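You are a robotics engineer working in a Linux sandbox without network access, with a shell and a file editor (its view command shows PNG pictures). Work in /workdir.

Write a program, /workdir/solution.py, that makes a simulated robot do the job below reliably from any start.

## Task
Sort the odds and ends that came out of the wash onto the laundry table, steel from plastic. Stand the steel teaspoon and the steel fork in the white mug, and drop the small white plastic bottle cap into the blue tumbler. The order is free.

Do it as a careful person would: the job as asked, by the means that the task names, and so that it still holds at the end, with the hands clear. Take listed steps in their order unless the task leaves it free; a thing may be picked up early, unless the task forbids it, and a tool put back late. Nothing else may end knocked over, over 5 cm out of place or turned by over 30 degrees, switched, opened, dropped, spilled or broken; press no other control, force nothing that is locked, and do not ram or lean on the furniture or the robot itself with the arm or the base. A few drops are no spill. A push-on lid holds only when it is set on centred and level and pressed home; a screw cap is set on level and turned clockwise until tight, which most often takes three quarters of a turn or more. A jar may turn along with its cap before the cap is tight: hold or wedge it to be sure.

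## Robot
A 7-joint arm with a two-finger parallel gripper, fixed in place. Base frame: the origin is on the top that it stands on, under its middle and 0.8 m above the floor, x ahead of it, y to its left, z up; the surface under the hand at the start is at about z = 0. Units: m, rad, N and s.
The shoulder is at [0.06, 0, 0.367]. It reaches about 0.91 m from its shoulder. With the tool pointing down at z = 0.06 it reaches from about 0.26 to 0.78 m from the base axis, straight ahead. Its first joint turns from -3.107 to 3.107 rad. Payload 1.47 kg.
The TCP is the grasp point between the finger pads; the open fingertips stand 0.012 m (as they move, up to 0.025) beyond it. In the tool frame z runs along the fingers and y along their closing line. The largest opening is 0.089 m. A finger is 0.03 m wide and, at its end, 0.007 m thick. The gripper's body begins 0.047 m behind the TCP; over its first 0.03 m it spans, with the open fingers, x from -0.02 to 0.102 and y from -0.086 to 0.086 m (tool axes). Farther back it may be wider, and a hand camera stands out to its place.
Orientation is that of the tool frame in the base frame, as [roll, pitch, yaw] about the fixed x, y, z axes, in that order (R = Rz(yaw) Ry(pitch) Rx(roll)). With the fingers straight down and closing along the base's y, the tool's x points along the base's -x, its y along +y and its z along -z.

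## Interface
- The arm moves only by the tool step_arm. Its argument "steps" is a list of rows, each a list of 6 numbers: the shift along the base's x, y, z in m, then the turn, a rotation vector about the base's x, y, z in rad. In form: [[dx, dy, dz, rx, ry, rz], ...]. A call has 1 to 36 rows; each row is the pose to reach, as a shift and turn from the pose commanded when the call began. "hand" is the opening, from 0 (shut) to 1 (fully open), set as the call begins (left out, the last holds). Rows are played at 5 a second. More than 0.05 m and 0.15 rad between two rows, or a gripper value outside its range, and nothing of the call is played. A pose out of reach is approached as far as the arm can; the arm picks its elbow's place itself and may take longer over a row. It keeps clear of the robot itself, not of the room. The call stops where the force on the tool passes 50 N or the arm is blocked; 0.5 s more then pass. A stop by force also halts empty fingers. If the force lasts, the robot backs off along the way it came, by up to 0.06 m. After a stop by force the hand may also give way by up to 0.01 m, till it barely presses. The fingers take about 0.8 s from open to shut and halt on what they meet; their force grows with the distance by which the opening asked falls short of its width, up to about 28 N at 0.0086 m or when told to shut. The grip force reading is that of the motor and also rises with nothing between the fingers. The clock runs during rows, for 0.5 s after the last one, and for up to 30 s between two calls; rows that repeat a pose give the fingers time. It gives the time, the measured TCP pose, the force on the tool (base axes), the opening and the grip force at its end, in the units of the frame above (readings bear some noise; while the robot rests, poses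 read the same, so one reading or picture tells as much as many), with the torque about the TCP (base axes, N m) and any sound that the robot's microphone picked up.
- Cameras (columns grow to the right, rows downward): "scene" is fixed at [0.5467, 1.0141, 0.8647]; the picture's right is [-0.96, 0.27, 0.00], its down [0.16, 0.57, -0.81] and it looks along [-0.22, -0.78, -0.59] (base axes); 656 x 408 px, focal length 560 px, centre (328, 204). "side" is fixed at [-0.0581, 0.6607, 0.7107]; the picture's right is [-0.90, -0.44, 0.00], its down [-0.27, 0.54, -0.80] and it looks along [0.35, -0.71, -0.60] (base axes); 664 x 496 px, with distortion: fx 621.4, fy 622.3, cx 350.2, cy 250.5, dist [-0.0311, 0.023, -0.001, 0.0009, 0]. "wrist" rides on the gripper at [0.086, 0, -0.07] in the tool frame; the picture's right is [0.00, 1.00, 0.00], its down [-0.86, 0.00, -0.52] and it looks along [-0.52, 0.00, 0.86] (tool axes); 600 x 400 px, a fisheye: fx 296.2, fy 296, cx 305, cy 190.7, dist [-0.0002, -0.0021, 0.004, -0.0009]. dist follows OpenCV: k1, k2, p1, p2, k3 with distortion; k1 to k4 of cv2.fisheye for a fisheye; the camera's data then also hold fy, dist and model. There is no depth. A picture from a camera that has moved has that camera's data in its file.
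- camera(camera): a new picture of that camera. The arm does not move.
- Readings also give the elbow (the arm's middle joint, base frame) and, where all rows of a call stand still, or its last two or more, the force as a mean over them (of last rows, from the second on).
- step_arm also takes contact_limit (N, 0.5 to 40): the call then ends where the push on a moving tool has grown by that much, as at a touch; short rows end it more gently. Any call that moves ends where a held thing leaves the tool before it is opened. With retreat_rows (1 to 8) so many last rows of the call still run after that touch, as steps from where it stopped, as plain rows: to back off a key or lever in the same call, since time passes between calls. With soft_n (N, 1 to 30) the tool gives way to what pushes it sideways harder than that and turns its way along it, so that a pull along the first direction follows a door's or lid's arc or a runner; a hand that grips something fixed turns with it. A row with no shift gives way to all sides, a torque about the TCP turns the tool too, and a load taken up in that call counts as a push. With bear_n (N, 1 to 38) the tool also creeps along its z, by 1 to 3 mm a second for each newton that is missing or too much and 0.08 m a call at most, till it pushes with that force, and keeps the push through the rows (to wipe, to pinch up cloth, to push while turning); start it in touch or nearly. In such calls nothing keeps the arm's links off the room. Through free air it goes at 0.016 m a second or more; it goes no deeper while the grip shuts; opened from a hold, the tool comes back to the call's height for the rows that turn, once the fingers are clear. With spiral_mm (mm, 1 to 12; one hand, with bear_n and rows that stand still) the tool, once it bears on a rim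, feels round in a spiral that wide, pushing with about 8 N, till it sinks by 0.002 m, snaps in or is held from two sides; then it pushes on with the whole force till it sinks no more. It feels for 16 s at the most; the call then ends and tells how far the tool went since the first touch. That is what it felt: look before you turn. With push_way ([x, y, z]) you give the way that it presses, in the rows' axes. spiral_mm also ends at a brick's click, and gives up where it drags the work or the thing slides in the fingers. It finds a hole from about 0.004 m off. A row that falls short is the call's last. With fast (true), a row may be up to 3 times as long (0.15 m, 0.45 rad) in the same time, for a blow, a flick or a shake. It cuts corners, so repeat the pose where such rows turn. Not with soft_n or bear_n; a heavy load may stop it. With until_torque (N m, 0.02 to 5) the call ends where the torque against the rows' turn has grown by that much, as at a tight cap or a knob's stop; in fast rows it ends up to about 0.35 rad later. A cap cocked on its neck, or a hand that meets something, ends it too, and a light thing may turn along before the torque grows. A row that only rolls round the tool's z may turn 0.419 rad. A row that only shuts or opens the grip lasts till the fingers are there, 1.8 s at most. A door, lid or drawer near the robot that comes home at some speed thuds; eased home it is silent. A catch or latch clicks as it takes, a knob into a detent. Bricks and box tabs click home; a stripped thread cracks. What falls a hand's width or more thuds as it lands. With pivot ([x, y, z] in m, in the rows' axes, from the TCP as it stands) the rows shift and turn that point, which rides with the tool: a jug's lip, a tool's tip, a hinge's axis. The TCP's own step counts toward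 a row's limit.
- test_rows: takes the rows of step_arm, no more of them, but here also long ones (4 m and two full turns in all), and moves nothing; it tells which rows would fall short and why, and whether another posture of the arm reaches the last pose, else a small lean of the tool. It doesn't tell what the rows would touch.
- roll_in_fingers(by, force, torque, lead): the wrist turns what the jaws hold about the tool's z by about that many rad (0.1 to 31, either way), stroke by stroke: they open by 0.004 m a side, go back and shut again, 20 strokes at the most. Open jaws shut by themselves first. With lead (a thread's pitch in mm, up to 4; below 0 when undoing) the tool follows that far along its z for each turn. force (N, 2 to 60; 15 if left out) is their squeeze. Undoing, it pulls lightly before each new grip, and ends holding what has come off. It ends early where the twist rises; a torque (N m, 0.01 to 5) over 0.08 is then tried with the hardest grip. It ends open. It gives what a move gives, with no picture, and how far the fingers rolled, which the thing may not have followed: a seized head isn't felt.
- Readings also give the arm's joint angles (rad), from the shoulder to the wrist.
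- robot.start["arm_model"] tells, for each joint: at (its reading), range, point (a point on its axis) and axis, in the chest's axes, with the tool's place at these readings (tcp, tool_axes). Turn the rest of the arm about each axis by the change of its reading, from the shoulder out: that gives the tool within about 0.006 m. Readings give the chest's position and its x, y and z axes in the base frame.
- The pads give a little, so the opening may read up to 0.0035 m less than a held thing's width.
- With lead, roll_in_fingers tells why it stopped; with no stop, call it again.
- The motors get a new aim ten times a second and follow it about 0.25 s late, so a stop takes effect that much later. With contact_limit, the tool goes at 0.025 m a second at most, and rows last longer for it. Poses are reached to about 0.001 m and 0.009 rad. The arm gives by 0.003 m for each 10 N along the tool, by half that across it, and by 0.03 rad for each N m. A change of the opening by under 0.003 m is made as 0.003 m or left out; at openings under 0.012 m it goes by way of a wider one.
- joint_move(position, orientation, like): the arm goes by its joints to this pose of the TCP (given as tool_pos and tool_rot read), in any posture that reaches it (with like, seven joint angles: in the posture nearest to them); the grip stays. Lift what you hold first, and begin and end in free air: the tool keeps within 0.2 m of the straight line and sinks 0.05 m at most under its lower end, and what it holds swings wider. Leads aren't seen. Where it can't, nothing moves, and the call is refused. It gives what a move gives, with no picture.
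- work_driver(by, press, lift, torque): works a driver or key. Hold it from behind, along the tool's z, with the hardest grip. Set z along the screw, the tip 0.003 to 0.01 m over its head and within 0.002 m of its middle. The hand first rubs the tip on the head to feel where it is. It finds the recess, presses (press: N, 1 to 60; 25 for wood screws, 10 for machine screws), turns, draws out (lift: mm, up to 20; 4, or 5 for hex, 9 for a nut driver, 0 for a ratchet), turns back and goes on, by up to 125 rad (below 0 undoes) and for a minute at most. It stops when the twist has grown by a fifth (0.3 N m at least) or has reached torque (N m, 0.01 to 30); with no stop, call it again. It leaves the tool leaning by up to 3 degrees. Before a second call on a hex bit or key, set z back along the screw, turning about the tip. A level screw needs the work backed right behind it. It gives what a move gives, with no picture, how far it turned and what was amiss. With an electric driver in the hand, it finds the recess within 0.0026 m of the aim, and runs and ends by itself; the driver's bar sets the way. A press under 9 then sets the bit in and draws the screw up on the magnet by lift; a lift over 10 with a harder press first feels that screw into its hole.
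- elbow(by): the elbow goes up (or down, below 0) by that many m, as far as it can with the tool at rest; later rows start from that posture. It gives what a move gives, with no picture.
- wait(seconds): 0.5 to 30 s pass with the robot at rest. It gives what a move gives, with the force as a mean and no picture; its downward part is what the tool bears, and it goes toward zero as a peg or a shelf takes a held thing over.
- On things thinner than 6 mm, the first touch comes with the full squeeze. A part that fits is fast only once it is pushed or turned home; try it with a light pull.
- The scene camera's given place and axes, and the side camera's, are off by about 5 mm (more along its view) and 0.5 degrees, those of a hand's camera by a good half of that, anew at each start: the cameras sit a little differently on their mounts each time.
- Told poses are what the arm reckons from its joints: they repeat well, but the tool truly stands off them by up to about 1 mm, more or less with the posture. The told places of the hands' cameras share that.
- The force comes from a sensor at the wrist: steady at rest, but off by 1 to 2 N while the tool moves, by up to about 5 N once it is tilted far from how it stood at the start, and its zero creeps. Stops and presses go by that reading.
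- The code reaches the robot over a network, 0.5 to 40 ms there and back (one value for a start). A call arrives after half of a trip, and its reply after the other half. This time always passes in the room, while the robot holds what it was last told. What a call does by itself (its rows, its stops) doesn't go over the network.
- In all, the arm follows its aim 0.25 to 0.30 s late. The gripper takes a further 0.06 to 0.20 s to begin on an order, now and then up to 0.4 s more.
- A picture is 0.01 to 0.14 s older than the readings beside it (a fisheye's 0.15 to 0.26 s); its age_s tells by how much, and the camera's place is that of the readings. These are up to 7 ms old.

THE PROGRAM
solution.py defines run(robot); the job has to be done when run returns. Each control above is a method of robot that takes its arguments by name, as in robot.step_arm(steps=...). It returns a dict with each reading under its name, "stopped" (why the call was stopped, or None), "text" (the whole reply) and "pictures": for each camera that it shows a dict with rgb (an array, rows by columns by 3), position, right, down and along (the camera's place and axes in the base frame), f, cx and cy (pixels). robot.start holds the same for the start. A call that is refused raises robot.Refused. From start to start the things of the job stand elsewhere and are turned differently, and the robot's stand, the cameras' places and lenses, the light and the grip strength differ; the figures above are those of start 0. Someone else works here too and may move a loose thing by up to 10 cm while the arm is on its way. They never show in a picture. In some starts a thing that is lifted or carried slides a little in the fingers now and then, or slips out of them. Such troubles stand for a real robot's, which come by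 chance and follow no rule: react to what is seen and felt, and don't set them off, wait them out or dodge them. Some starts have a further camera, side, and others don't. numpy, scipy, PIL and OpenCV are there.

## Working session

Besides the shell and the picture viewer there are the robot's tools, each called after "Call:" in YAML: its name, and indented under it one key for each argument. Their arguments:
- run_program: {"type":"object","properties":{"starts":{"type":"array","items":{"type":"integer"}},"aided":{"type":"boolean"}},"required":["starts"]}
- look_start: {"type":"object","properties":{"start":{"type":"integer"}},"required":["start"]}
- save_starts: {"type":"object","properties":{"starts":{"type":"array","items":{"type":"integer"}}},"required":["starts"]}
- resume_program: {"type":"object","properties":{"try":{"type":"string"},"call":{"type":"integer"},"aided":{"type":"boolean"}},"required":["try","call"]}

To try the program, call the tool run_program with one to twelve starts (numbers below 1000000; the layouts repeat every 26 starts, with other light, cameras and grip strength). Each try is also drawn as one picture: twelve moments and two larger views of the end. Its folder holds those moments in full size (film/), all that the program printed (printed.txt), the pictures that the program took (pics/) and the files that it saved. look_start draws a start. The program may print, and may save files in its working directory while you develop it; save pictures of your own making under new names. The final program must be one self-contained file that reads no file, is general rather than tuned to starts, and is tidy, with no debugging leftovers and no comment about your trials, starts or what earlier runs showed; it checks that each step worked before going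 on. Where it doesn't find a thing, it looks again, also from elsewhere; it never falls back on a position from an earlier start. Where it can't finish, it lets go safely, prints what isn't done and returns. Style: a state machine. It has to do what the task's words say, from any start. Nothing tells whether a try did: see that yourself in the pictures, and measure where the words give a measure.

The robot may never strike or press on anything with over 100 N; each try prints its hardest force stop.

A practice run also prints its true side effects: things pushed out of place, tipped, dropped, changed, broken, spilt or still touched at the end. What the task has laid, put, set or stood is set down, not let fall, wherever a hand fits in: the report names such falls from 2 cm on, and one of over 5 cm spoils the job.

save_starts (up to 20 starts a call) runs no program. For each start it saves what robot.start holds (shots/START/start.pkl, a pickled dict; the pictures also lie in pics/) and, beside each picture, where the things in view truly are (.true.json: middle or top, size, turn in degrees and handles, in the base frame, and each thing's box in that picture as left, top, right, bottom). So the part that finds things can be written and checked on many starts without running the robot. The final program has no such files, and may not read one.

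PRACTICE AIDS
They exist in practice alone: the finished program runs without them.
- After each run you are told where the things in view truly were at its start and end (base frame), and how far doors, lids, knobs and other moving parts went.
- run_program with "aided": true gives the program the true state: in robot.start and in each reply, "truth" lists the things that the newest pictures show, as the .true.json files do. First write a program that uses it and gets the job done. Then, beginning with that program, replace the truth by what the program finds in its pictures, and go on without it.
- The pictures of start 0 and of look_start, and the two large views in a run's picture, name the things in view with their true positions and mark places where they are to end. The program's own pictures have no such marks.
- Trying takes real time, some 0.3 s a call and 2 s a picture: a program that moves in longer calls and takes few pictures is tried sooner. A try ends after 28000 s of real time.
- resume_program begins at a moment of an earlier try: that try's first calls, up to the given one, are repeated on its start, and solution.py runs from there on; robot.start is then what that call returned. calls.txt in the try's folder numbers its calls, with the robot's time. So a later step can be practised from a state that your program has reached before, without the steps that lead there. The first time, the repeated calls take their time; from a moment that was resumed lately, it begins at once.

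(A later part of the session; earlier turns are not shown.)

```bash
cd /workdir && cat src/g_job.py
```

```text
# ---------------------------------------------------------------- the job

class State(Enum):
    START = auto()        # make out the table and get an overview
    CHOOSE = auto()       # pick the next thing to work on
    SEARCH = auto()       # look for whatever has no known place
    AIM = auto()          # look into the mug or tumbler that the thing is meant for
    INSPECT = auto()      # look at the thing from close by
    APPROACH = auto()     # bring the hand over it
    GRASP = auto()        # go down, shut the jaws and lift
    CARRY = auto()        # bring it over its vessel
    DELIVER = auto()      # put it in there
    VERIFY = auto()       # see that it is in
    SET_DOWN = auto()     # stand it up, or lay it where it can be taken better
    RECOVER = auto()      # come back to free air after a setback
    LET_GO = auto()       # lower it where it is and let go
    REVIEW = auto()       # take the hand away and look over the whole table


MAX_TRIES = 10            # for each thing
MAX_MISHAPS = 7           # within one try
MAX_STEPS = 400
MAX_FALL = {"cap": 0.008, "fork": 0.024, "teaspoon": 0.035}      # how far short of its line's end each may be let go
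# Places to search, as (u, distance from the wall), with the slants from which to look.
SEARCH_PLACES = ((0.27, 0.36, (0, 15)), (0.12, 0.13, (0, 15, 30)), (0.45, 0.15, (0, 15, 30)), (0.13, 0.3, (45,)),
                 (0.18, 0.45, (35, 50)), (0.52, 0.35, (0, 15)), (0.0, 0.15, (30, 45)))


class Job:
    """The state machine. Each state is the method of its name, and gives the next state."""

    def __init__(self, robot):
        self.body = Body(robot)
        self.start_pictures = robot.start["pictures"]
        self.room = self.eyes = self.planner = None
        self.name = None              # the thing in work
        self.hold = None              # how it is, or is about to be, held
        self.holding = False
        self.shifting = False         # whether it has to be set down again first
        self.unchecked = False        # whether it has left the hand and may be in its vessel
        self.line = None              # the poses that lead into its vessel
        self.way_out = []             # the poses that lead from the work back to free air
        self.last_places = {}         # where each thing was when it was last seen or felt
        self.misses = []              # the poses at which the jaws got no hold
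        self.lifted, self.placed = set(), set()
        self.tries, self.mishaps = Counter(), 0

    def run(self):
        state = State.START
        for step in range(MAX_STEPS + 1):
            if step == MAX_STEPS or self.mishaps > MAX_MISHAPS:
                break
            try:
                state = getattr(self, state.name.lower())()
            except Setback as setback:
                print(f"{self.name or 'table'}, {state.name.lower()}: {setback}")
                self.mishaps += 1
                state = State.RECOVER
            if state is None:
                break
        if self.holding:
            with suppress(Setback):
                self.let_go()
        for name, vessel in GOALS.items():
            print(f"The {name} is in the {vessel}." if name in self.placed
                  else f"Not done: the {name} was not seen to be in the {vessel}.")

    # ---- looking

    @property
    def load(self):
        return self.hold.balls if self.holding else None

    @property
    def off_table(self):
        """The things that are not to be looked for on the table."""
        return self.placed | {self.name} if self.holding else self.placed

    def look(self, camera="wrist"):
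        picture = self.body.picture(camera)
        return self.eyes.prepare(View(picture, self.body.balls(self.hold.cover if self.holding else None)))

    def watch(self, points, distance, slants, skip=(), unlike=None):
        """Brings the hand's camera before these points and looks. Gives the names of what it sees."""
        for extra in (0, 0.06, -0.04, 0.12):
            if self.reach(viewpoints(self.room, np.atleast_2d(points), distance + extra, slants, self.load, skip, unlike)):
                return self.eyes.observe(self.look(), self.off_table)
        return set()

    def close_look(self, name, distance, unlike=None):
        """Looks at a thing from close by, from elsewhere if need be, so that its place is known well."""
        for slants in ((0, 10, 20, 35, 50) if unlike is None else (10, 20), (15, 30, 45), (0, 20, 40)):
            thing = self.room.things.get(name)
            if thing is None:
                break
            self.last_places[name] = thing.middle
            points = thing.points()[:12] if isinstance(thing, Utensil) else (thing.points()[::4] + thing.middle) / 2
            if name not in self.watch(points, distance, slants, (name,), unlike):
                unlike = self.eyes.views[-1]
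            elif np.linalg.norm(self.room.things[name].middle - thing.middle) < 0.025:
                return
        self.room.things.pop(name, None)
        raise Setback(f"the {name} is not where it was")

    def look_inside(self, unlike=None):
        """Looks into the vessel of the thing in work, and notes what is in it. Whether that thing is."""
        room, goal = self.room, GOALS[self.name]
        self.close_look(goal, 0.29, unlike)
        view, vessel = self.eyes.views[-1], room.things[goal]
        inside = [name for name in GOALS if GOALS[name] == goal and name in self.placed]
        if self.name in self.lifted and not self.holding:
            inside.append(self.name)
        if goal == "mug":
            inside = find_standing(view, vessel, inside)
            room.standing.update(inside)
        elif vessel.lying is not None or floor_contrast(view, vessel) < 0.8:
            inside = []
        for name in inside:
            room.things.pop(name, None)
            self.placed.add(name)
        return self.name in inside

    def vessel_is_there(self):
        """False if any camera shows that the vessel of the thing in work has been moved."""
        return all(self.eyes.still_there(self.look(camera), GOALS[self.name]) for camera in self.start_pictures)

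    # ---- moving

    def options(self, candidates, opening, load, skip=(), near=None):
        """The candidates, each a line or a hold with its cost, that the arm can run; each with postures and cost."""
        candidates = list(candidates)
        lines = [plan.line if isinstance(plan, Hold) else plan for plan, _ in candidates]
        for i, postures, cost in self.planner.options(lines, [cost for _, cost in candidates],
                                                      self.body.q if near is None else near, opening, load, skip):
            yield candidates[i][0], postures, cost

    def travel(self, posture, carefully=False):
        """Goes through free air to this posture, if there is a way. carefully: only low and over the open table."""
        landing = partial(self.room.landing_gap, skip=(GOALS.get(self.name),)) if carefully else None
        load = self.hold.sagging_balls if self.holding else None
        route = self.planner.route(self.body.q, posture, self.body.width, load, landing, 16 if carefully else 60)
        if route is None:
            return False
        for waypoint in route:
            self.body.swing(waypoint, 0.5 if self.holding else 1.2)
            self.check_grip()
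        return True

    def reach(self, candidates, opening=None, skip=()):
        """Goes to the beginning of the best of these lines, and gives it; None if there is none."""
        best = list(islice(self.options(candidates, opening or self.body.width, self.load, skip), 4))
        for carefully in (True, False) if self.holding else (False,):
            for line, postures, cost in best:
                if (not carefully or cost < best[0][2] + 0.4) and self.travel(postures[0], carefully):
                    return line
        return None

    @property
    def squeeze(self):
        """The opening to ask for: shut on steel, a little under its width on thin plastic."""
        return 0.0 if isinstance(self.hold.thing, Utensil) else self.hold.width - 0.006

    @property
    def opening(self):
        """The opening with which the fingers go round the thing in work."""
        return {"cap": CAP_OPENING, "tumbler": MAX_OPENING}.get(self.name, PINCH_OPENING)

    @property
    def jaws_empty(self):
        return self.body.width < self.squeeze + 0.001

    def check_grip(self):
        if self.holding:
            if self.jaws_empty:
                raise Setback("it slipped out of the fingers")
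            self.last_places[self.name] = apply(self.body.tool, self.hold.spine.mean(0)) * (1, 1, 0)

    def descend(self, line, slow, beyond):
        """Runs the line till it touches something, slowly at the end and beyond. Gives how far it stayed above the end."""
        self.way_out = line[-2::-1]
        end, way = line[-1], unit(line[-1][:3, 3] - line[-2][:3, 3])
        if not self.body.slide(line[:-1] + [shifted(end, -way * slow)], contact_limit=3.5):
            self.body.slide([shifted(end, way * beyond)], step=0.0015, contact_limit=2.5)
        self.check_grip()
        return self.body.tool[2, 3] - end[2, 3]

    def rise(self):
        """Back along the line to free air."""
        ahead, self.way_out = [T for T in self.way_out if T[2, 3] > self.body.tool[2, 3] + 0.001], []
        if ahead:
            self.body.move(ahead)

    def release(self):
        self.body.grip(self.opening)
        self.holding = False
        self.body.call("wait", seconds=0.5)
        self.rise()

    # ---- the states

    def start(self):
        views = [View(picture, self.body.balls()) for picture in self.start_pictures.values()]
        for _ in range(3):
            angle, distance, votes = find_wall(views)
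            if votes > 8:
                break
            self.body.swing(self.body.q - np.eye(7)[6] * np.copysign(2.0, self.body.q[6]))
            views.append(View(self.body.picture("wrist"), self.body.balls()))
        else:
            raise Setback("the table cannot be made out")
        self.room = Room(angle, distance)
        self.eyes, self.planner = Eyes(self.room), Planner(self.body.arm, self.room)
        self.room.tray = find_tray([self.eyes.prepare(view) for view in views], self.room)
        for view in sorted(views, key=lambda view: not view.fisheye):
            self.eyes.observe(view)
        for u in (0.28, 0.2):
            self.watch(self.room.to_base(u, self.room.wall - 0.22), 0.36, (0, 15), unlike=self.eyes.views[-1])
        return State.CHOOSE

    def choose(self):
        todo = [name for name in GOALS if name not in self.placed and self.tries[name] < MAX_TRIES]
        if not todo:
            return State.REVIEW
        self.name = min(todo, key=lambda name: self.tries[name] // 4)
        self.planner.whim = 0.25 * min(4, max(0, self.tries[self.name] - 1))
        self.tries[self.name] += 1
        self.mishaps, self.unchecked = 0, False
        return State.SEARCH

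    def search(self):
        things, room = self.room.things, self.room

        def missing():
            return [name for name in SHAPES if name not in self.off_table
                    and (name == self.name or self.tries[name] < MAX_TRIES)
                    and (name not in things or not things[name].sightings)]

        hints = [things[name].middle if name in things else self.last_places.get(name) for name in missing()]
        places = [(hint, (0, 15, 30, 45)) for hint in hints if hint is not None]
        places += [(room.to_base(u, room.wall - from_wall), slants) for u, from_wall, slants in SEARCH_PLACES]
        for place, slants in places:
            if not missing():
                break
            self.watch(place, 0.33, slants, SHAPES.keys() - VESSELS)
            for camera in self.start_pictures:
                if camera != "wrist" and any(name not in things for name in missing()):
                    self.eyes.observe(self.look(camera), self.off_table)
        if GOALS[self.name] in things and (self.holding or self.name in things):
            return State.AIM
        self.tries[self.name] += 3
        if GOALS[self.name] in things and self.name in self.lifted:
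            return State.VERIFY
        raise Setback(f"the {self.name if GOALS[self.name] in things else GOALS[self.name]} is nowhere to be seen")

    def aim(self):
        if self.look_inside():
            return State.CHOOSE
        vessel = GOALS[self.name]
        if self.room.things[vessel].lying is None:
            return State.CARRY if self.holding else State.INSPECT
        if self.holding:
            return State.SET_DOWN
        self.name = vessel
        return State.APPROACH

    def inspect(self):
        self.close_look(self.name, 0.25)
        return State.APPROACH

    def takes(self, candidates, count):
        """The best of these holds that the arm can run. One that is like a hold that has missed costs more."""
        def like(T, other):
            return np.linalg.norm((T - other)[:3, 3]) < 0.03 and np.linalg.norm((T - other)[:3, :3]) < 0.4

        candidates = ((hold, cost + 1.5 * sum(like(hold.line[-1], miss) for miss in self.misses))
                      for hold, cost in candidates)
        return islice(self.options(candidates, self.opening, None, (self.name,)), count)

    def holds(self):
        """The ways to take the thing in work, best first, with their postures and whether they only shift it."""
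        name, room = self.name, self.room
        if isinstance(SHAPES[name], Round):
            for hold, postures, _ in self.takes((cap_holds if name == "cap" else lying_holds)(room, name), 4):
                yield hold, postures, name == "tumbler"
            return
        whole, tilts = [], []
        for hold, postures, cost in self.takes(handle_holds(room, name), 60):
            tilt = hold.line[-1][:3, :3]
            if len(whole) < 6 and not any(np.allclose(tilt, other) for other in tilts):
                tilts.append(tilt)
                ways_in = self.options(into_mug(hold, room), self.opening, hold.balls, (name, "in mug"), postures[0])
                whole += [(cost + more, hold, postures) for _, _, more in islice(ways_in, 1)]
        for _, hold, postures in sorted(whole, key=lambda plan: plan[0]):
            yield hold, postures, False
        for hold, postures, _ in self.takes(shifting_holds(room, name), 4):
            yield hold, postures, True

    def approach(self):
        if not all(name in self.room.things for name in (self.name, GOALS.get(self.name, self.name))):
            raise Setback("its vessel is not where it was")
        self.body.grip(self.opening)
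        for self.hold, postures, self.shifting in self.holds():
            if self.travel(postures[0]):
                break
        else:
            raise Setback("the hand has no way to it")
        old = self.room.things[self.name]
        self.eyes.observe(self.look(), self.placed)
        new = self.room.things.get(self.name)
        if new is None or has_moved(old, new):
            raise Setback("it has been moved")
        self.hold = self.hold.shifted(new.middle - old.middle)
        if self.planner.hand_gap(np.array(self.hold.line), self.opening, None, (self.name,)).min() < -0.003:
            raise Setback("the way to it is not clear")
        return State.GRASP

    def grasp(self):
        line, free_push, flat = self.hold.line, self.body.push, isinstance(self.hold.thing, Utensil)
        thing = self.room.things[self.name] = replace(self.room.things[self.name], error=0.01, sightings=())
        self.misses.append(line[-1])
        if self.descend(line, 0.007, -0.001 if flat else 0.0) > 0.012:
            raise Setback("something is in the way")
        if flat:
            self.body.bear_down(free_push)
            lies_there(self.look(), self.room, thing)
        self.body.grip(self.squeeze)
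        if self.jaws_empty or self.body.width > self.hold.width + 0.004:
            raise Setback(f"the jaws shut to {self.body.width:.4f} m, not to {self.hold.width:.4f} m")
        self.misses.pop()
        self.lifted.add(self.name)
        self.holding = True
        del self.room.things[self.name]
        self.rise()
        self.check_grip()
        return State.SET_DOWN if self.shifting else State.CARRY

    def carry(self):
        vessel = GOALS[self.name]
        if vessel not in self.room.things or not self.room.things[vessel].sightings:
            return State.SEARCH
        lines = over_tumbler(self.hold, self.room) if self.name == "cap" else into_mug(self.hold, self.room)
        self.line = self.reach(lines, self.opening, ("in " + vessel,))
        if not self.line:
            raise Setback(f"the hand has no way to the {vessel}")
        return State.DELIVER if self.vessel_is_there() else State.SEARCH

    def deliver(self):
        self.check_grip()
        if self.name != "cap":
            top, bottom = apply(self.line[-1], self.hold.spine) - self.room.things["mug"].grip_spot
            self.room.standing[self.name] = Standing(bottom, top)
        if self.descend(self.line, 0.015, 0.0 if self.name == "cap" else 0.006) > MAX_FALL[self.name]:
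            self.shifting = True
            raise Setback(f"it got stuck on its way into the {GOALS[self.name]}")
        if not self.vessel_is_there():
            raise Setback(f"the {GOALS[self.name]} has been moved")
        self.unchecked = True
        self.release()
        return State.VERIFY

    def verify(self):
        self.unchecked = False
        if self.look_inside() or (self.name not in self.room.things and self.look_inside(self.eyes.views[-1])):
            return State.CHOOSE
        self.room.standing.pop(self.name, None)
        raise Setback(f"it is not to be seen in the {GOALS[self.name]}")

    def set_down(self):
        lines = (upright_on_table if self.name == "tumbler" else onto_free_place)(self.hold, self.room)
        line = self.reach(lines, self.opening)
        if not line:
            raise Setback("there is no free place for it")
        if self.descend(line, 0.015, 0.008) > (0.02 if isinstance(self.hold.thing, Round) else 0.045):
            raise Setback("something is in the way")
        self.room.things[self.name] = self.hold.set_down_at(self.body.tool)
        self.release()
        return State.CHOOSE

    def recover(self):
        if self.room is None:
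            return None
        if self.holding and self.jaws_empty:
            self.holding, self.unchecked = False, True
        elif self.way_out and not self.holding:
            self.body.grip(self.opening)
        self.rise()
        if self.holding:
            self.room.standing.pop(self.name, None)
            if self.mishaps > 4:
                return State.LET_GO
            return State.SET_DOWN if self.shifting or self.mishaps > 2 else State.CARRY
        vessel = self.room.things.get(GOALS.get(self.name))
        if self.unchecked and vessel and np.linalg.norm(self.body.tool[:2, 3] - vessel.at) < 0.15:
            return State.VERIFY
        return State.CHOOSE

    def let_go(self):
        T = self.body.tool
        self.descend([T, shifted(T, -UP * lowest(T, self.opening, self.load))], 0.015, 0.004)
        self.release()
        return State.CHOOSE

    def review(self):
        self.watch(self.room.to_base(0.26, self.room.wall - 0.25), 0.42, (0, 15, 30))
        strays = self.eyes.observe(self.look()) & self.placed
        for name in strays:
            self.placed.remove(name)
            self.room.standing.pop(name, None)
        return State.CHOOSE if any(self.tries[name] < MAX_TRIES for name in strays) else None


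def run(robot):
    Job(robot).run()
```

```bash
cd /workdir && cat src/d_vision.py
```

```text
# ---------------------------------------------------------------- seeing

def ramp(x, zero, one):
    return np.clip((x - zero) / (one - zero), 0, 1).astype(np.float32)


def sample(image, uv):
    """The image's values at pixel positions of any shape; zero outside of it."""
    flat = uv.reshape(-1, 2).astype(np.float32)
    rows = np.resize(flat, (len(flat) // 1024 + 1, 1024, 2))
    values = cv2.remap(image, rows[..., 0], rows[..., 1], cv2.INTER_LINEAR)
    return values.reshape(-1, *image.shape[2:])[:len(flat)].reshape(uv.shape[:-1] + image.shape[2:])


def tints(rgb):
    """Log colour ratios (red to green, blue to green) and log brightness."""
    log = np.log(np.asarray(rgb, np.float32) + 6)
    return np.stack([log[..., 0] - log[..., 1], log[..., 2] - log[..., 1]], -1), log.mean(-1)


class View:
    """One picture, with its lens, its colour classes and the parts of it that the robot hides."""

    def __init__(self, picture, robot_balls):
        self.rgb = np.ascontiguousarray(picture["rgb"][..., :3], np.uint8)
        self.position = np.array(picture["position"], float)
        self.axes = np.array([picture["right"], picture["down"], picture["along"]], float)
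        self.told = self.position, self.axes
        self.focal = np.array([picture["f"], picture.get("fy", picture["f"])])
        self.centre = np.array([picture["cx"], picture["cy"]])
        self.dist = np.array(picture.get("dist", np.zeros(5)), float)
        self.fisheye = picture.get("model") == "fisheye"
        self.open = self.unhidden(robot_balls)
        self.smooth = cv2.GaussianBlur(self.rgb.astype(np.float32), (0, 0), 0.7)
        hue, strength, value = np.moveaxis(cv2.cvtColor(self.smooth / 255, cv2.COLOR_RGB2HSV), -1, 0)
        lit = value > 0.08
        self.maps = {name: (mask & lit).astype(np.float32) for name, mask in {
            "wood": (hue > 22) & (hue < 55) & (strength > 0.28),
            "green": (hue > 100) & (hue < 200) & (strength > 0.12),
            "pink": (hue > 315) & (hue < 352) & (strength > 0.45)}.items()}

    def remount(self, offset):
        """Shifts and turns the camera from its told place, in its own axes."""
        position, axes = self.told
        self.position, self.axes = position + offset[:3] @ axes, Rotation.from_rotvec(offset[3:]).as_matrix().T @ axes

    def project(self, P):
        x, y, z = np.moveaxis((P - self.position) @ self.axes.T, -1, 0)
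        k = self.dist
        if self.fisheye:
            r = np.hypot(x, y) + 1e-12
            angle = np.arctan2(r, z)
            scale = angle * np.polyval([*k[3::-1], 1], np.minimum(angle, 1.4) ** 2) / r
            a, b = x * scale, y * scale
        else:
            a, b = x / np.maximum(z, 1e-3), y / np.maximum(z, 1e-3)
            r2 = a * a + b * b
            scale = np.polyval([k[4], k[1], k[0], 1], np.minimum(r2, 1))
            a, b = (a * scale + 2 * k[2] * a * b + k[3] * (r2 + 2 * a * a),
                    b * scale + 2 * k[3] * a * b + k[2] * (r2 + 2 * b * b))
        return np.stack([a, b], -1) * self.focal + self.centre

    def unhidden(self, balls, step=4):
        """1 where the picture shows neither the robot nor the lens's dark corners."""
        height, width = self.rgb.shape[:2]
        columns, rows = np.meshgrid(np.arange(step / 2, width, step), np.arange(step / 2, height, step))
        flat = (np.stack([columns, rows], -1) - self.centre) / self.focal
        r = np.linalg.norm(flat, axis=-1, keepdims=True) + 1e-9
        angle = r if self.fisheye else np.arctan(r)
        rays = np.concatenate([flat / r * np.sin(angle), np.cos(angle)], -1) @ self.axes
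        balls = np.vstack([balls, [(0.06, 0, z, 0.062 if z < 0.13 else 0.054) for z in np.arange(0.11, 0.4, 0.03)],
                           [(-0.1, 0.17, z, 0.038) for z in np.arange(0.11, 0.8, 0.03)]])
        to = balls[:, :3] - self.position
        distance = np.linalg.norm(to, axis=1)
        seen = distance > balls[:, 3] + 0.01
        spread = np.arcsin(balls[seen, 3] / distance[seen]) + 0.012
        hidden = (rays @ unit(to[seen]).T > np.cos(spread)).any(-1) | (angle[..., 0] > 1.05)
        crossings = (np.array(PLATE)[:, None, None] - self.position) / np.where(rays == 0, 1e-9, rays)
        enter, leave = crossings.min(0).max(-1), crossings.max(0).min(-1)
        hidden |= (enter < leave + 0.004) & (leave > 0)
        return cv2.resize((~hidden).astype(np.float32), (width, height), interpolation=cv2.INTER_NEAREST)

    def balance(self, room):
        """Adds the colour classes that depend on the light; the table's wood is the grey card."""
        u, v = np.meshgrid(np.arange(-0.2, 0.7, 0.01), room.wall - np.arange(0.01, TABLE_DEPTH, 0.01))
        uv = self.project(room.to_base(u, v))
        wood = sample(self.smooth, uv)[sample(self.maps["wood"] * self.open, uv) > 0.9]
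        wood_tint, wood_light = (np.median(x, 0) for x in tints(wood if len(wood) > 30 else [(150, 120, 70)]))
        tint, light = tints(self.smooth)
        red, blue = np.moveaxis(tint - (wood_tint - WOOD_TINT), -1, 0)
        # Glossy sides mirror the table, so both classes reach some way toward the wood's colour.
        warm = np.clip((red * WOOD_TINT[0] + blue * WOOD_TINT[1]) / (WOOD_TINT @ WOOD_TINT), 0, 0.3)
        self.maps["white"] = (ramp(np.hypot(red - warm * WOOD_TINT[0], blue - warm * WOOD_TINT[1]), 0.28, 0.12)
                              * ramp(light - wood_light, -1.25, -0.85))
        self.maps["blue"] = ramp(np.minimum(blue, (blue - red) / 1.6), 0.2, 0.4)
        self.maps["faint blue"] = ramp(blue, -0.3, 0.05) * ramp(blue - red, -0.5, -0.1)
        return self

    def without(self, things, grow=2):
        """The open part of the picture, less what these things cover."""
        covered = np.zeros(self.open.shape, np.uint8)
        for thing in things:
            hull = cv2.convexHull(np.clip(self.project(thing.points()), -2000, 2000).round().astype(np.int32))
            cv2.fillConvexPoly(covered, hull, 1)
        return self.open * (1 - cv2.dilate(covered, np.ones((2 * grow + 1,) * 2, np.uint8)))

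    def share_of(self, colour, P):
        """The share of each row of points that shows this colour, and the share that is in sight at all."""
        uv = self.project(P)
        seen = sample(self.open, uv)
        return (sample(self.maps[colour], uv) * seen).sum(-1) / (seen.sum(-1) + 1e-6), seen.mean(-1)

    def share_seen(self, thing, others=()):
        return sample(self.without(others), self.project(thing.points())).mean()

    def error_at(self, point):
        """How far off a place that is read from this view may be."""
        return 0.011 * np.sum((point - self.position) ** 2) / self.position[2]


def find_wall(views, near=None):
    """Angle and distance of the line where the wood meets the green wall, and how much of it was seen."""
    def best(angles, distances, gap):
        angle, distance, u = np.meshgrid(angles, distances, np.arange(-0.1, 0.9, 0.01), indexing="ij")
        line = heading(angle) * distance[..., None] + heading(angle + np.pi / 2) * u[..., None]
        votes = sum((1 if view.fisheye else 0.3)
                    * (sample(view.maps["wood"], view.project(line - gap * heading(angle)))
                       * sample(view.maps["green"], view.project(line + gap * heading(angle)))).sum(-1)
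                    for view in views)
        i, j = np.unravel_index(cv2.GaussianBlur(votes, (3, 3), 0).argmax(), votes.shape)
        return angles[i], distances[j], votes[i, j]

    angle, distance = near or best(np.radians(np.arange(-180, 180, 2.0)), np.arange(0.25, 0.7, 0.01), 0.02)[:2]
    return best(angle + np.radians(np.arange(-3, 3.1, 0.25)), distance + np.arange(-0.03, 0.031, 0.002), 0.005)


def find_tray(views, room):
    """The box, in table axes, round the pink tray, or None. It errs on the large side."""
    u, v = np.meshgrid(np.arange(-0.6, 0.9, 0.004), room.wall - np.arange(0, TABLE_DEPTH, 0.004))
    votes = looks = 1e-3
    for view in views:
        uv, weight = view.project(room.to_base(u, v, TRAY_HEIGHT)), 3 if view.fisheye else 1
        votes = votes + weight * sample(view.maps["pink"] * view.open, uv)
        looks = looks + weight * sample(view.open, uv)
    mask = cv2.morphologyEx(((votes > 0.4 * looks) & (looks > 0.5)).astype(np.uint8), cv2.MORPH_CLOSE, np.ones((5, 5)))
    count, labels, stats, _ = cv2.connectedComponentsWithStats(cv2.morphologyEx(mask, cv2.MORPH_OPEN, np.ones((3, 3))))
    if count < 2 or stats[1:, cv2.CC_STAT_AREA].max() < 250:
        return None
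    patch = labels == 1 + stats[1:, cv2.CC_STAT_AREA].argmax()
    return np.array([(u[patch].min() - 0.05, v[patch].min(), -1), (u[patch].max(), room.wall, TRAY_HEIGHT + 0.004)])


def fit_tray(views, room):
    """The tray's box with its two sides toward the work set where the best views show them."""
    box = room.tray.copy()
    for corner, axis, outward in ((1, 0, 1), (0, 1, -1)):
        edges = box[corner, axis] + outward * np.arange(-0.05, 0.04, 0.001)
        along = box[1 - corner, 1 - axis] - outward * np.linspace(-0.04, -0.17, 30)
        u, v = (edges[:, None], along)[::1 - 2 * axis]
        found = []
        for view in views:
            (foot, seen), (rim, _) = (view.share_of("pink", room.to_base(u, v, z)) for z in (0.005, TRAY_HEIGHT))
            if min(foot.max(), rim.max()) > 0.7:
                last = min(np.flatnonzero(foot > 0.5)[-1], np.flatnonzero(rim > 0.5)[-1])
                if last < len(edges) - 8 and seen[last:last + 8].min() > 0.4:
                    found.append((view.error_at(room.to_base(u, v).mean((0, 1))), edges[last]))
        if found:
            box[corner, axis] = np.median([edge for _, edge in sorted(found)[:3]]) + outward * 0.003
    return box


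def climb(score, start, steps):
    """Improves the parameters start on ever finer grids; score rates many sets of them at once."""
    best = np.array(start, float)
    grid = np.stack(np.meshgrid(*[np.arange(-2, 3)] * len(best)), -1).reshape(-1, len(best))
    grid = grid[np.argsort(np.abs(grid).sum(1), kind="stable")[:140]]
    for step in steps:
        trials = best + grid * step
        scores = score(trials, step[0])
        best = trials[scores.argmax()]
    return best, float(scores.max())


def outline_score(view, shape, at, lying, blur, mask, bleed=1.0):
    """How well the shape's colour fills its outline and stops there, from 0 to 1, for many places at once.

    bleed: by how many pixels the colour runs over the outline."""
    uv = view.project(shape.rings(at, lying))
    corner = np.take_along_axis(uv, (uv @ heading(np.linspace(0, 2 * np.pi, 24, endpoint=False))[:, :2].T)
                                .argmax(1)[..., None], 1)
    edge = np.roll(corner, -1, 1) - corner
    length = np.linalg.norm(edge, axis=-1)
    outward = (edge[..., ::-1] * (1, -1) / (length[..., None] + 1e-9))[:, :, None]
    rim = corner[:, :, None] + np.array([1 / 6, 1 / 2, 5 / 6])[:, None] * edge[:, :, None]
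    rim = rim + np.reshape(bleed, (-1, 1, 1, 1)) * outward
    middle = uv.mean(1)[:, None, None]
    pixels = view.focal[0] / np.linalg.norm(np.c_[at, np.zeros(len(at))] - view.position, axis=1)
    band = np.maximum(1.2, (blur + 0.0012) * pixels)[:, None, None, None]
    layers = np.dstack([view.maps[shape.colour], mask, view.maps.get("faint " + shape.colour, view.maps[shape.colour])])
    inside, outside = (sample(layers, rim + side * band * outward) for side in (-1, 1))
    core = np.max([sample(view.maps[shape.colour], rim + share * (middle - rim))
                   for share in ((0.2, 0.5) if shape.is_vessel else (0.7,))], 0)
    weight = length[..., None] * inside[..., 1] * outside[..., 1]
    total = np.maximum(weight.sum((1, 2)), 0.7 * 3 * length.sum(1))
    contrast = (weight * (inside - outside)[..., ::2].max(-1)).sum((1, 2)) / total
    filled = (weight * core).sum((1, 2)) / (weight.sum((1, 2)) + 1e-6)
    return contrast * (0.3 + 0.7 * filled)


def search_places(room, near, radius, step):
    u, v = np.meshgrid(np.arange(*TABLE_SPAN, step), room.wall - np.arange(0.01, TABLE_DEPTH, step))
    P = room.to_base(u, v).reshape(-1, 3)
    keep = room.on_table(P) & (np.hypot(P[:, 0], P[:, 1]) > 0.11)
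    if near is not None:
        keep &= np.linalg.norm(P[:, :2] - near, axis=1) < radius
    return P[keep, :2]


def find_round(view, room, shape, others=(), near=None, radius=0.15, may_lie=False):
    """The best fit of a mug, tumbler or cap in this view, or None."""
    step = shape.rim / 4
    mask = view.without(others)
    places = search_places(room, near, radius, step)
    found = []
    for lying in (False, True)[:1 + may_lie]:
        middles = np.c_[places, np.full(len(places), shape.rim if lying else 0.9 * shape.height)]
        probes = middles[:, None] + 0.75 * shape.rim * heading(np.arange(8) * np.pi / 4)
        trials = places[sample(view.maps[shape.colour] * mask, view.project(probes)).mean(1) > 0.4]
        trials = np.c_[trials, np.ones(len(trials))]
        if lying:
            trials = np.array([(*p, yaw) for p in trials[::2] for yaw in np.arange(12) * np.pi / 6])
        if not len(trials):
            continue

        def score(x, blur):
            return outline_score(view, shape, x[:, :2], x[:, 3] if lying else None, blur, mask, x[:, 2].clip(0, 2.5))

        scores = np.concatenate([score(trials[i:i + 2000], step) for i in range(0, len(trials), 2000)])
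        size = trials.shape[1]
        for _ in range(4 if lying else 2):
            start = trials[scores.argmax()]
            if scores.max() > 0.15:
                x = climb(score, start, np.outer((0.5, 0.2, 0.07, 0.03), (step, step, 3, 0.3)[:size]))[0]
                found.append(replace(shape, at=tuple(x[:2]), lying=x[3] if lying else None,
                                     score=float(score(x[None], shape.rim / 12)[0]) - 0.12 * lying))
            scores[np.linalg.norm((trials - start) * (1, 1, 0, 0.03)[:size], axis=1) < shape.rim] = -1
    return max(found, key=lambda thing: thing.score, default=None)


def find_ears(views, mug):
    """The ways in which the mug's handle may stand out: all that no view shows to be bare."""
    ways = np.linspace(0, 2 * np.pi, 24, endpoint=False)
    out, z, aside = (x.ravel() for x in np.meshgrid((0.058, 0.064), np.linspace(0.03, 0.068, 6), (-0.1, 0, 0.1)))
    P = np.r_[mug.at, 0] + heading(ways[:, None] + aside) * out[:, None] + z[:, None] * UP
    bare = np.zeros(len(ways), bool)
    for view in views:
        uv = view.project(P)
        seen = sample(view.without([mug]), uv) > 0.9
        white = (sample(view.maps["white"], uv) * seen).sum(1) / np.maximum(seen.sum(1), 1)
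        bare |= (seen.mean(1) > 0.6) & (white < 0.08)
    return tuple(ways[~bare])


class FlatMap:
    """The table from above as one view shows it, marked where something narrow differs from what lies round it."""

    def __init__(self, view, room, others, low, high, cell):
        self.room, self.low, self.cell = room, np.array(low), cell
        u, v = np.meshgrid(np.arange(low[0], high[0], cell), np.arange(low[1], high[1], cell))
        P = room.to_base(u, v, 0.002)
        uv = view.project(P)
        tray = cv2.dilate(cv2.morphologyEx(view.maps["pink"], cv2.MORPH_OPEN, np.ones((3, 3))), np.ones((7, 7)))
        self.valid = ((sample(view.without(others) - tray, uv) > 0.9) & room.on_table(P)).astype(np.float32)
        rgb = sample(view.smooth, uv)
        if self.valid.any():
            nearest = distance_transform_edt(self.valid == 0, return_distances=False, return_indices=True)
            wide = cv2.blur(rgb * self.valid[..., None], (41, 41)) / (cv2.blur(self.valid, (41, 41))[..., None] + 1e-6)
            rgb = np.where(self.valid[..., None] > 0, rgb, wide[tuple(nearest)])
        ground = cv2.medianBlur(np.clip(rgb, 0, 255).astype(np.uint8), int(0.025 / cell) * 2 + 1)
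        (tint, light), (ground_tint, ground_light) = tints(rgb), tints(ground)
        self.odd = self.valid * ramp(np.hypot(np.linalg.norm(tint - ground_tint, axis=-1),
                                              0.4 * np.maximum(np.abs(light - ground_light) - 0.25, 0)), 0.05, 0.33)

    def read(self, P):
        return sample(np.dstack([self.odd, self.valid]), ((P @ self.room.axes.T)[..., :2] - self.low) / self.cell)


def stencil(shape, cell):
    """Points on and round a utensil, from its middle, and how far each is covered by it."""
    along, across = np.meshgrid(np.arange(-shape.length / 2 - 0.012, shape.length / 2 + 0.012, 0.0005),
                                np.arange(-0.022, 0.0221, 0.0005))
    on = shape.covers(along, across)
    near = distance_transform_edt(~on) * 0.0005 < 0.009
    soft = cv2.GaussianBlur(on.astype(np.float32), (0, 0), 0.7 * cell / 0.0005)
    pick = (slice(None, None, round(cell / 0.0005)),) * 2
    return tuple(x[pick][near[pick]] for x in (along, across, soft))


def flat_score(flat, points, trials, share=0.85):
    """How well a utensil's stencil matches the map at each (x, y, yaw), up to 1 if this share of it is in sight."""
    along, across, cover = points
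    P = (np.c_[trials[:, :2], np.zeros(len(trials))][:, None] + heading(trials[:, 2])[:, None] * along[:, None]
         + heading(trials[:, 2] + np.pi / 2)[:, None] * across[:, None])
    odd, valid = np.moveaxis(flat.read(P), -1, 0)
    count = valid.sum(1, keepdims=True) + 1e-6
    a = valid * (odd - (valid * odd).sum(1, keepdims=True) / count)
    b = valid * (cover - (valid * cover).sum(1, keepdims=True) / count)
    match = (a * b).sum(1) / np.sqrt(((a * a).sum(1) + 0.004 * count[:, 0]) * (b * b).sum(1) + 1e-9)
    return match * np.sqrt(np.minimum(1, (valid * cover).sum(1) / cover.sum() / share))


def find_utensil(view, room, shape, others=(), near=None, radius=0.15):
    """The best fit of a fork or spoon that lies flat on the table in this view, or None."""
    places = search_places(room, near, radius, 0.005)
    if not len(places):
        return None
    Q = places @ room.axes[:2, :2].T
    flat = FlatMap(view, room, others, Q.min(0) - 0.11, Q.max(0) + 0.11, 0.002)
    along, across, cover = points = stencil(shape, 0.002)
    allowed = np.zeros(flat.odd.shape, np.uint8)
    allowed[tuple(((Q - flat.low) / flat.cell).round().astype(int).T[::-1])] = 1
    allowed = cv2.dilate(allowed, np.ones((5, 5))) > 0
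    size, trials = int(shape.length / 2 / flat.cell) + 10, []
    for yaw in np.radians(np.arange(0, 360, 5)):
        offset = (np.outer(along, heading(yaw)) + np.outer(across, heading(yaw + np.pi / 2))) @ room.axes[:2].T
        kernel = np.zeros((2 * size + 1,) * 2, np.float32)
        np.add.at(kernel, tuple((offset / flat.cell + size).round().astype(int).T[::-1]), cover - cover.mean())
        response = cv2.filter2D(flat.odd, -1, kernel, borderType=cv2.BORDER_CONSTANT) * allowed
        peaks = np.argwhere(allowed & (response == cv2.dilate(response, np.ones((9, 9)))))
        peaks = peaks[np.argsort(-response[tuple(peaks.T)])[:20]]
        trials += [(*room.to_base(*(flat.low + peak[::-1] * flat.cell))[:2], yaw) for peak in peaks]
    if not trials:
        return None
    trials, found = np.array(trials), []
    scores = flat_score(flat, points, trials)
    for _ in range(6):
        start = trials[scores.argmax()]
        found.append(climb(lambda x, _: flat_score(flat, points, x), start, np.outer((1, 0.5), (0.002, 0.002, 0.03))))
        scores[(np.linalg.norm(trials[:, :2] - start[:2], axis=1) < 0.03) & (np.cos(trials[:, 2] - start[2]) > 0.8)] = -1
    x = max(found, key=lambda f: f[1])[0]
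    return fit_utensil(view, room, replace(shape, at=tuple(x[:2]), yaw=x[2]), others)


def fit_utensil(view, room, guess, others=()):
    """Refines the place of a utensil."""
    middle = (guess.middle @ room.axes.T)[:2]
    flat = FlatMap(view, room, others, middle - 0.14, middle + 0.14, 0.001)
    pixel = np.linalg.norm(guess.middle - view.position) / view.focal[0]
    points = stencil(guess, 0.001 if pixel < 0.0012 else 0.0015)
    x, score = climb(lambda x, _: flat_score(flat, points, x), (*guess.at, guess.yaw),
                     np.outer((1, 0.5, 0.2), (0.0015, 0.0015, 0.015)))
    return replace(guess, at=tuple(x[:2]), yaw=x[2], score=score)


def lies_there(view, room, utensil):
    """Whether a view from right over its handle shows the utensil at its known place, and not farther along."""
    middle = (utensil.middle @ room.axes.T)[:2]
    flat = FlatMap(view, room, (), middle - 0.2, middle + 0.2, 0.001)
    along, aside = (x.reshape(-1, 1) for x in np.meshgrid(np.arange(-20, 21) * 0.005, np.arange(-4, 5) * 0.001))
    at = utensil.middle + along * heading(utensil.yaw) + aside * heading(utensil.yaw + np.pi / 2)
    scores = flat_score(flat, stencil(utensil, 0.0015), np.c_[at[:, :2], np.full(len(at), utensil.yaw)], 0.1)
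    near = np.abs(along[:, 0]) < 0.012
    return scores[near].max(), scores[~near].max(), along[scores.argmax(), 0]


def find(view, room, name, others, near=None, radius=0.15):
    """The thing of this name where the view clearly shows it, or None."""
    shape = SHAPES[name]
    if isinstance(shape, Utensil):
        fit = find_utensil(view, room, shape, others, near, radius)
    else:
        fit = find_round(view, room, shape, others, near, radius, may_lie=name != "mug")
    if fit is None or fit.score < {"tumbler": 0.5, "mug": 0.58, "cap": 0.8}.get(name, 0.74):
        return None
    fit = replace(fit, error=view.error_at(fit.middle) / view.share_seen(fit, others).clip(0.4, 1) ** 2)
    return replace(fit, ears=find_ears([view], fit)) if name == "mug" else fit


def floor_contrast(view, tumbler, height=0.018):
    """How much lighter one part of the tumbler's floor is than another; an empty floor is evenly dark."""
    x, y = np.meshgrid(*[np.linspace(-0.024, 0.024, 25)] * 2)
    P = np.stack([x, y, np.full_like(x, height)], -1)[np.hypot(x, y) < 0.024] + tumbler.grip_spot
    at_rim = view.position + (P - view.position) * (view.position[2] - tumbler.height) / (view.position[2] - height)
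    P = P[np.linalg.norm(at_rim[:, :2] - tumbler.at, axis=1) < tumbler.rim - 0.005]
    red = np.log(sample(view.smooth, view.project(P))[:, 0] + 6) if len(P) else [0]
    return np.subtract(*np.percentile(red, (80, 10)))


class Edges:
    """The edges that a view shows in and round the mug, less the mug's own: how clear each is and how it runs.

    An edge's normal is kept as a squared complex number, so that it counts alike whichever side is the lighter."""

    def __init__(self, view, mug):
        self.view, self.mug = view, mug
        log = np.log(view.rgb.astype(np.float32) + 12)
        fine = cv2.GaussianBlur(log, (0, 0), 0.9) - 0.7 * cv2.GaussianBlur(log, (0, 0), 2.5)
        field = ((cv2.Sobel(fine, -1, 1, 0) + 1j * cv2.Sobel(fine, -1, 0, 1)) ** 2).sum(-1)
        size = np.abs(field)
        crest = size >= 0.5 * cv2.dilate(size, np.ones((3, 3)))
        self.field = field * view.open * crest / (size + 2 * np.percentile(size[view.open > 0], 30) + 0.08)
        ring = heading(np.arange(48) * np.pi / 24)
        floor, inner, outer = (view.project(mug.grip_spot + z * UP + radius * ring) for radius, z in (
            (mug.foot - 0.0035, MUG_FLOOR), (mug.rim - 0.004, mug.height), (mug.rim, mug.height)))
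        for circle in (floor, inner, outer):
            self.strike_out(circle, 5)
        self.mouth = cv2.fillConvexPoly(np.zeros_like(view.open), outer.round().astype(np.int32), 1)
        self.scale = np.ptp(outer, axis=0).max() / (2 * mug.rim)

    @staticmethod
    def normals(uv):
        return (np.roll(uv, 1, -2) - np.roll(uv, -1, -2)) @ (0.5j, -0.5) + 1e-9

    def strike_out(self, uv, width=3):
        """Leaves the edges that run along this closed row of pixels out of further matches."""
        ways, corners = np.zeros(self.field.shape), uv.round().astype(int).tolist()
        for a, b, way in zip(corners, corners[1:] + corners, np.angle(self.normals(uv)) + 2 * np.pi):
            cv2.line(ways, a, b, way, width)
        self.field[(ways > 0) & (np.cos(np.angle(self.field) - 2 * ways) > 0.6)] = 0

    def matcher(self, blur, size):
        """A function that tells for closed rows of points, round a thing this long, how well they run along edges.

        It weighs the whole outline against the part that is seen in the mug's mouth, and gives up to 1."""
        layers = cv2.GaussianBlur(np.dstack([self.field.real, self.field.imag]), (0, 0), blur) * np.hypot(1, blur)
        layers = np.dstack([layers, self.mouth]).astype(np.float32)

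        def match(P):
            uv = self.view.project(P)
            normal, (real, imaginary, in_mouth) = self.normals(uv), np.moveaxis(sample(layers, uv), -1, 0)
            length = np.abs(normal)
            fit = np.minimum(1, ((real - 1j * imaginary) * (normal / length) ** 2).real)
            in_sight = np.maximum(in_mouth, P[..., 2] > self.mug.height)
            means = [(fit * length * part).sum(1) / np.maximum((length * part).sum(1), least * size * self.scale)
                     for part, least in ((in_sight, 1.4), (in_mouth, 0.9))]
            return np.sqrt(np.maximum(means, 0).prod(0))

        return match


def contour(shape, cell=0.0005):
    """Points round a utensil's outline: how far each is from its tip, and to its side."""
    back, across = np.meshgrid(np.arange(-0.002, shape.length + 0.002, cell), np.arange(-0.015, 0.0151, cell))
    on = shape.covers(shape.length / 2 - back, across).astype(np.uint8)
    columns, rows = max(cv2.findContours(on, cv2.RETR_EXTERNAL, cv2.CHAIN_APPROX_NONE)[0], key=len)[::6, 0].T
    return back[rows, columns], across[rows, columns]


def fit_standing(edges, shape, alone):
    """The best fit of a utensil that leans in the mug: its score, its place from the mug's foot, and its outline.

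    One that is alone there rests on the floor and the rim."""
    mug, (back, across) = edges.mug, contour(shape)

    def frame(x):
        """The tip, the way up and the way across, for rows of (x, y, z, way, lean, roll)."""
        way, lean, roll = x[:, 3], x[:, 4:5], x[:, 5:]
        up, level = heading(way) * np.sin(lean) + UP * np.cos(lean), heading(way + np.pi / 2)
        return x[:, :3], up, level * np.cos(roll) + np.cross(up, level) * np.sin(roll)

    def outline(x):
        tip, up, side = (v[:, None] for v in frame(x))
        return mug.grip_spot + tip + up * back[:, None] + side * across[:, None]

    def score(match, x, _=None):
        tip, up, _ = frame(x)
        at_rim = tip + up * (mug.height - tip[:, 2:]) / up[:, 2:]
        out, raised = np.linalg.norm([at_rim[:, :2], tip[:, :2]], axis=-1), tip[:, 2] - MUG_FLOOR
        faults = [50 * (out.max(0) - mug.foot + 0.002), -50 * raised, (20 if alone else 2) * raised,
                  8 * alone * (0.028 - out[0]), 0.5 * (0.42 - x[:, 4]), 0.1 * np.abs(x[:, 5])]
        return match(outline(x)) - np.maximum(faults, 0).sum(0)

    spots = np.vstack([r * heading(np.arange(0, 2 * np.pi, 0.005 / r)) for r in np.arange(0.004, 0.036, 0.006)])
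    tip, rest = (x.reshape(-1, 3) for x in np.broadcast_arrays(spots[:, None], spots))
    trials = np.c_[tip + MUG_FLOOR * UP, np.arctan2(*(rest - tip).T[1::-1]),
                   np.arctan2(np.linalg.norm(rest - tip, axis=1), mug.height - MUG_FLOOR), np.zeros(len(tip))]
    trials = trials[trials[:, 4] > 0.25]
    rough, fine = (partial(score, edges.matcher(blur, shape.length)) for blur in (2, 1))
    steps = np.outer((1, 1, 0.5, 0.5), (0.002, 0.002, 0.004, 0.03, 0.03, 0.2))
    starts = trials[np.argsort(-np.concatenate([rough(part) for part in np.array_split(trials, 10)]))[:40]]
    x, value = max((climb(fine, start, steps) for start in starts), key=lambda fit: fit[1])
    tip, up, _ = (v[0] for v in frame(x[None]))
    return value, Standing(tip, tip + shape.length * up), outline(x[None])[0]


def find_standing(view, mug, names):
    """Those of these utensils that a view from above shows standing in the mug, with their places from its foot."""
    edges, found = Edges(view, mug), {}
    for name in names if unit(view.position - mug.landmark)[2] > 0.92 else ():
        score, standing, outline = fit_standing(edges, SHAPES[name], alone=not found)
        if score > (0.17 if found else 0.24):
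            found[name] = standing
            edges.strike_out(view.project(outline))
    return found
```

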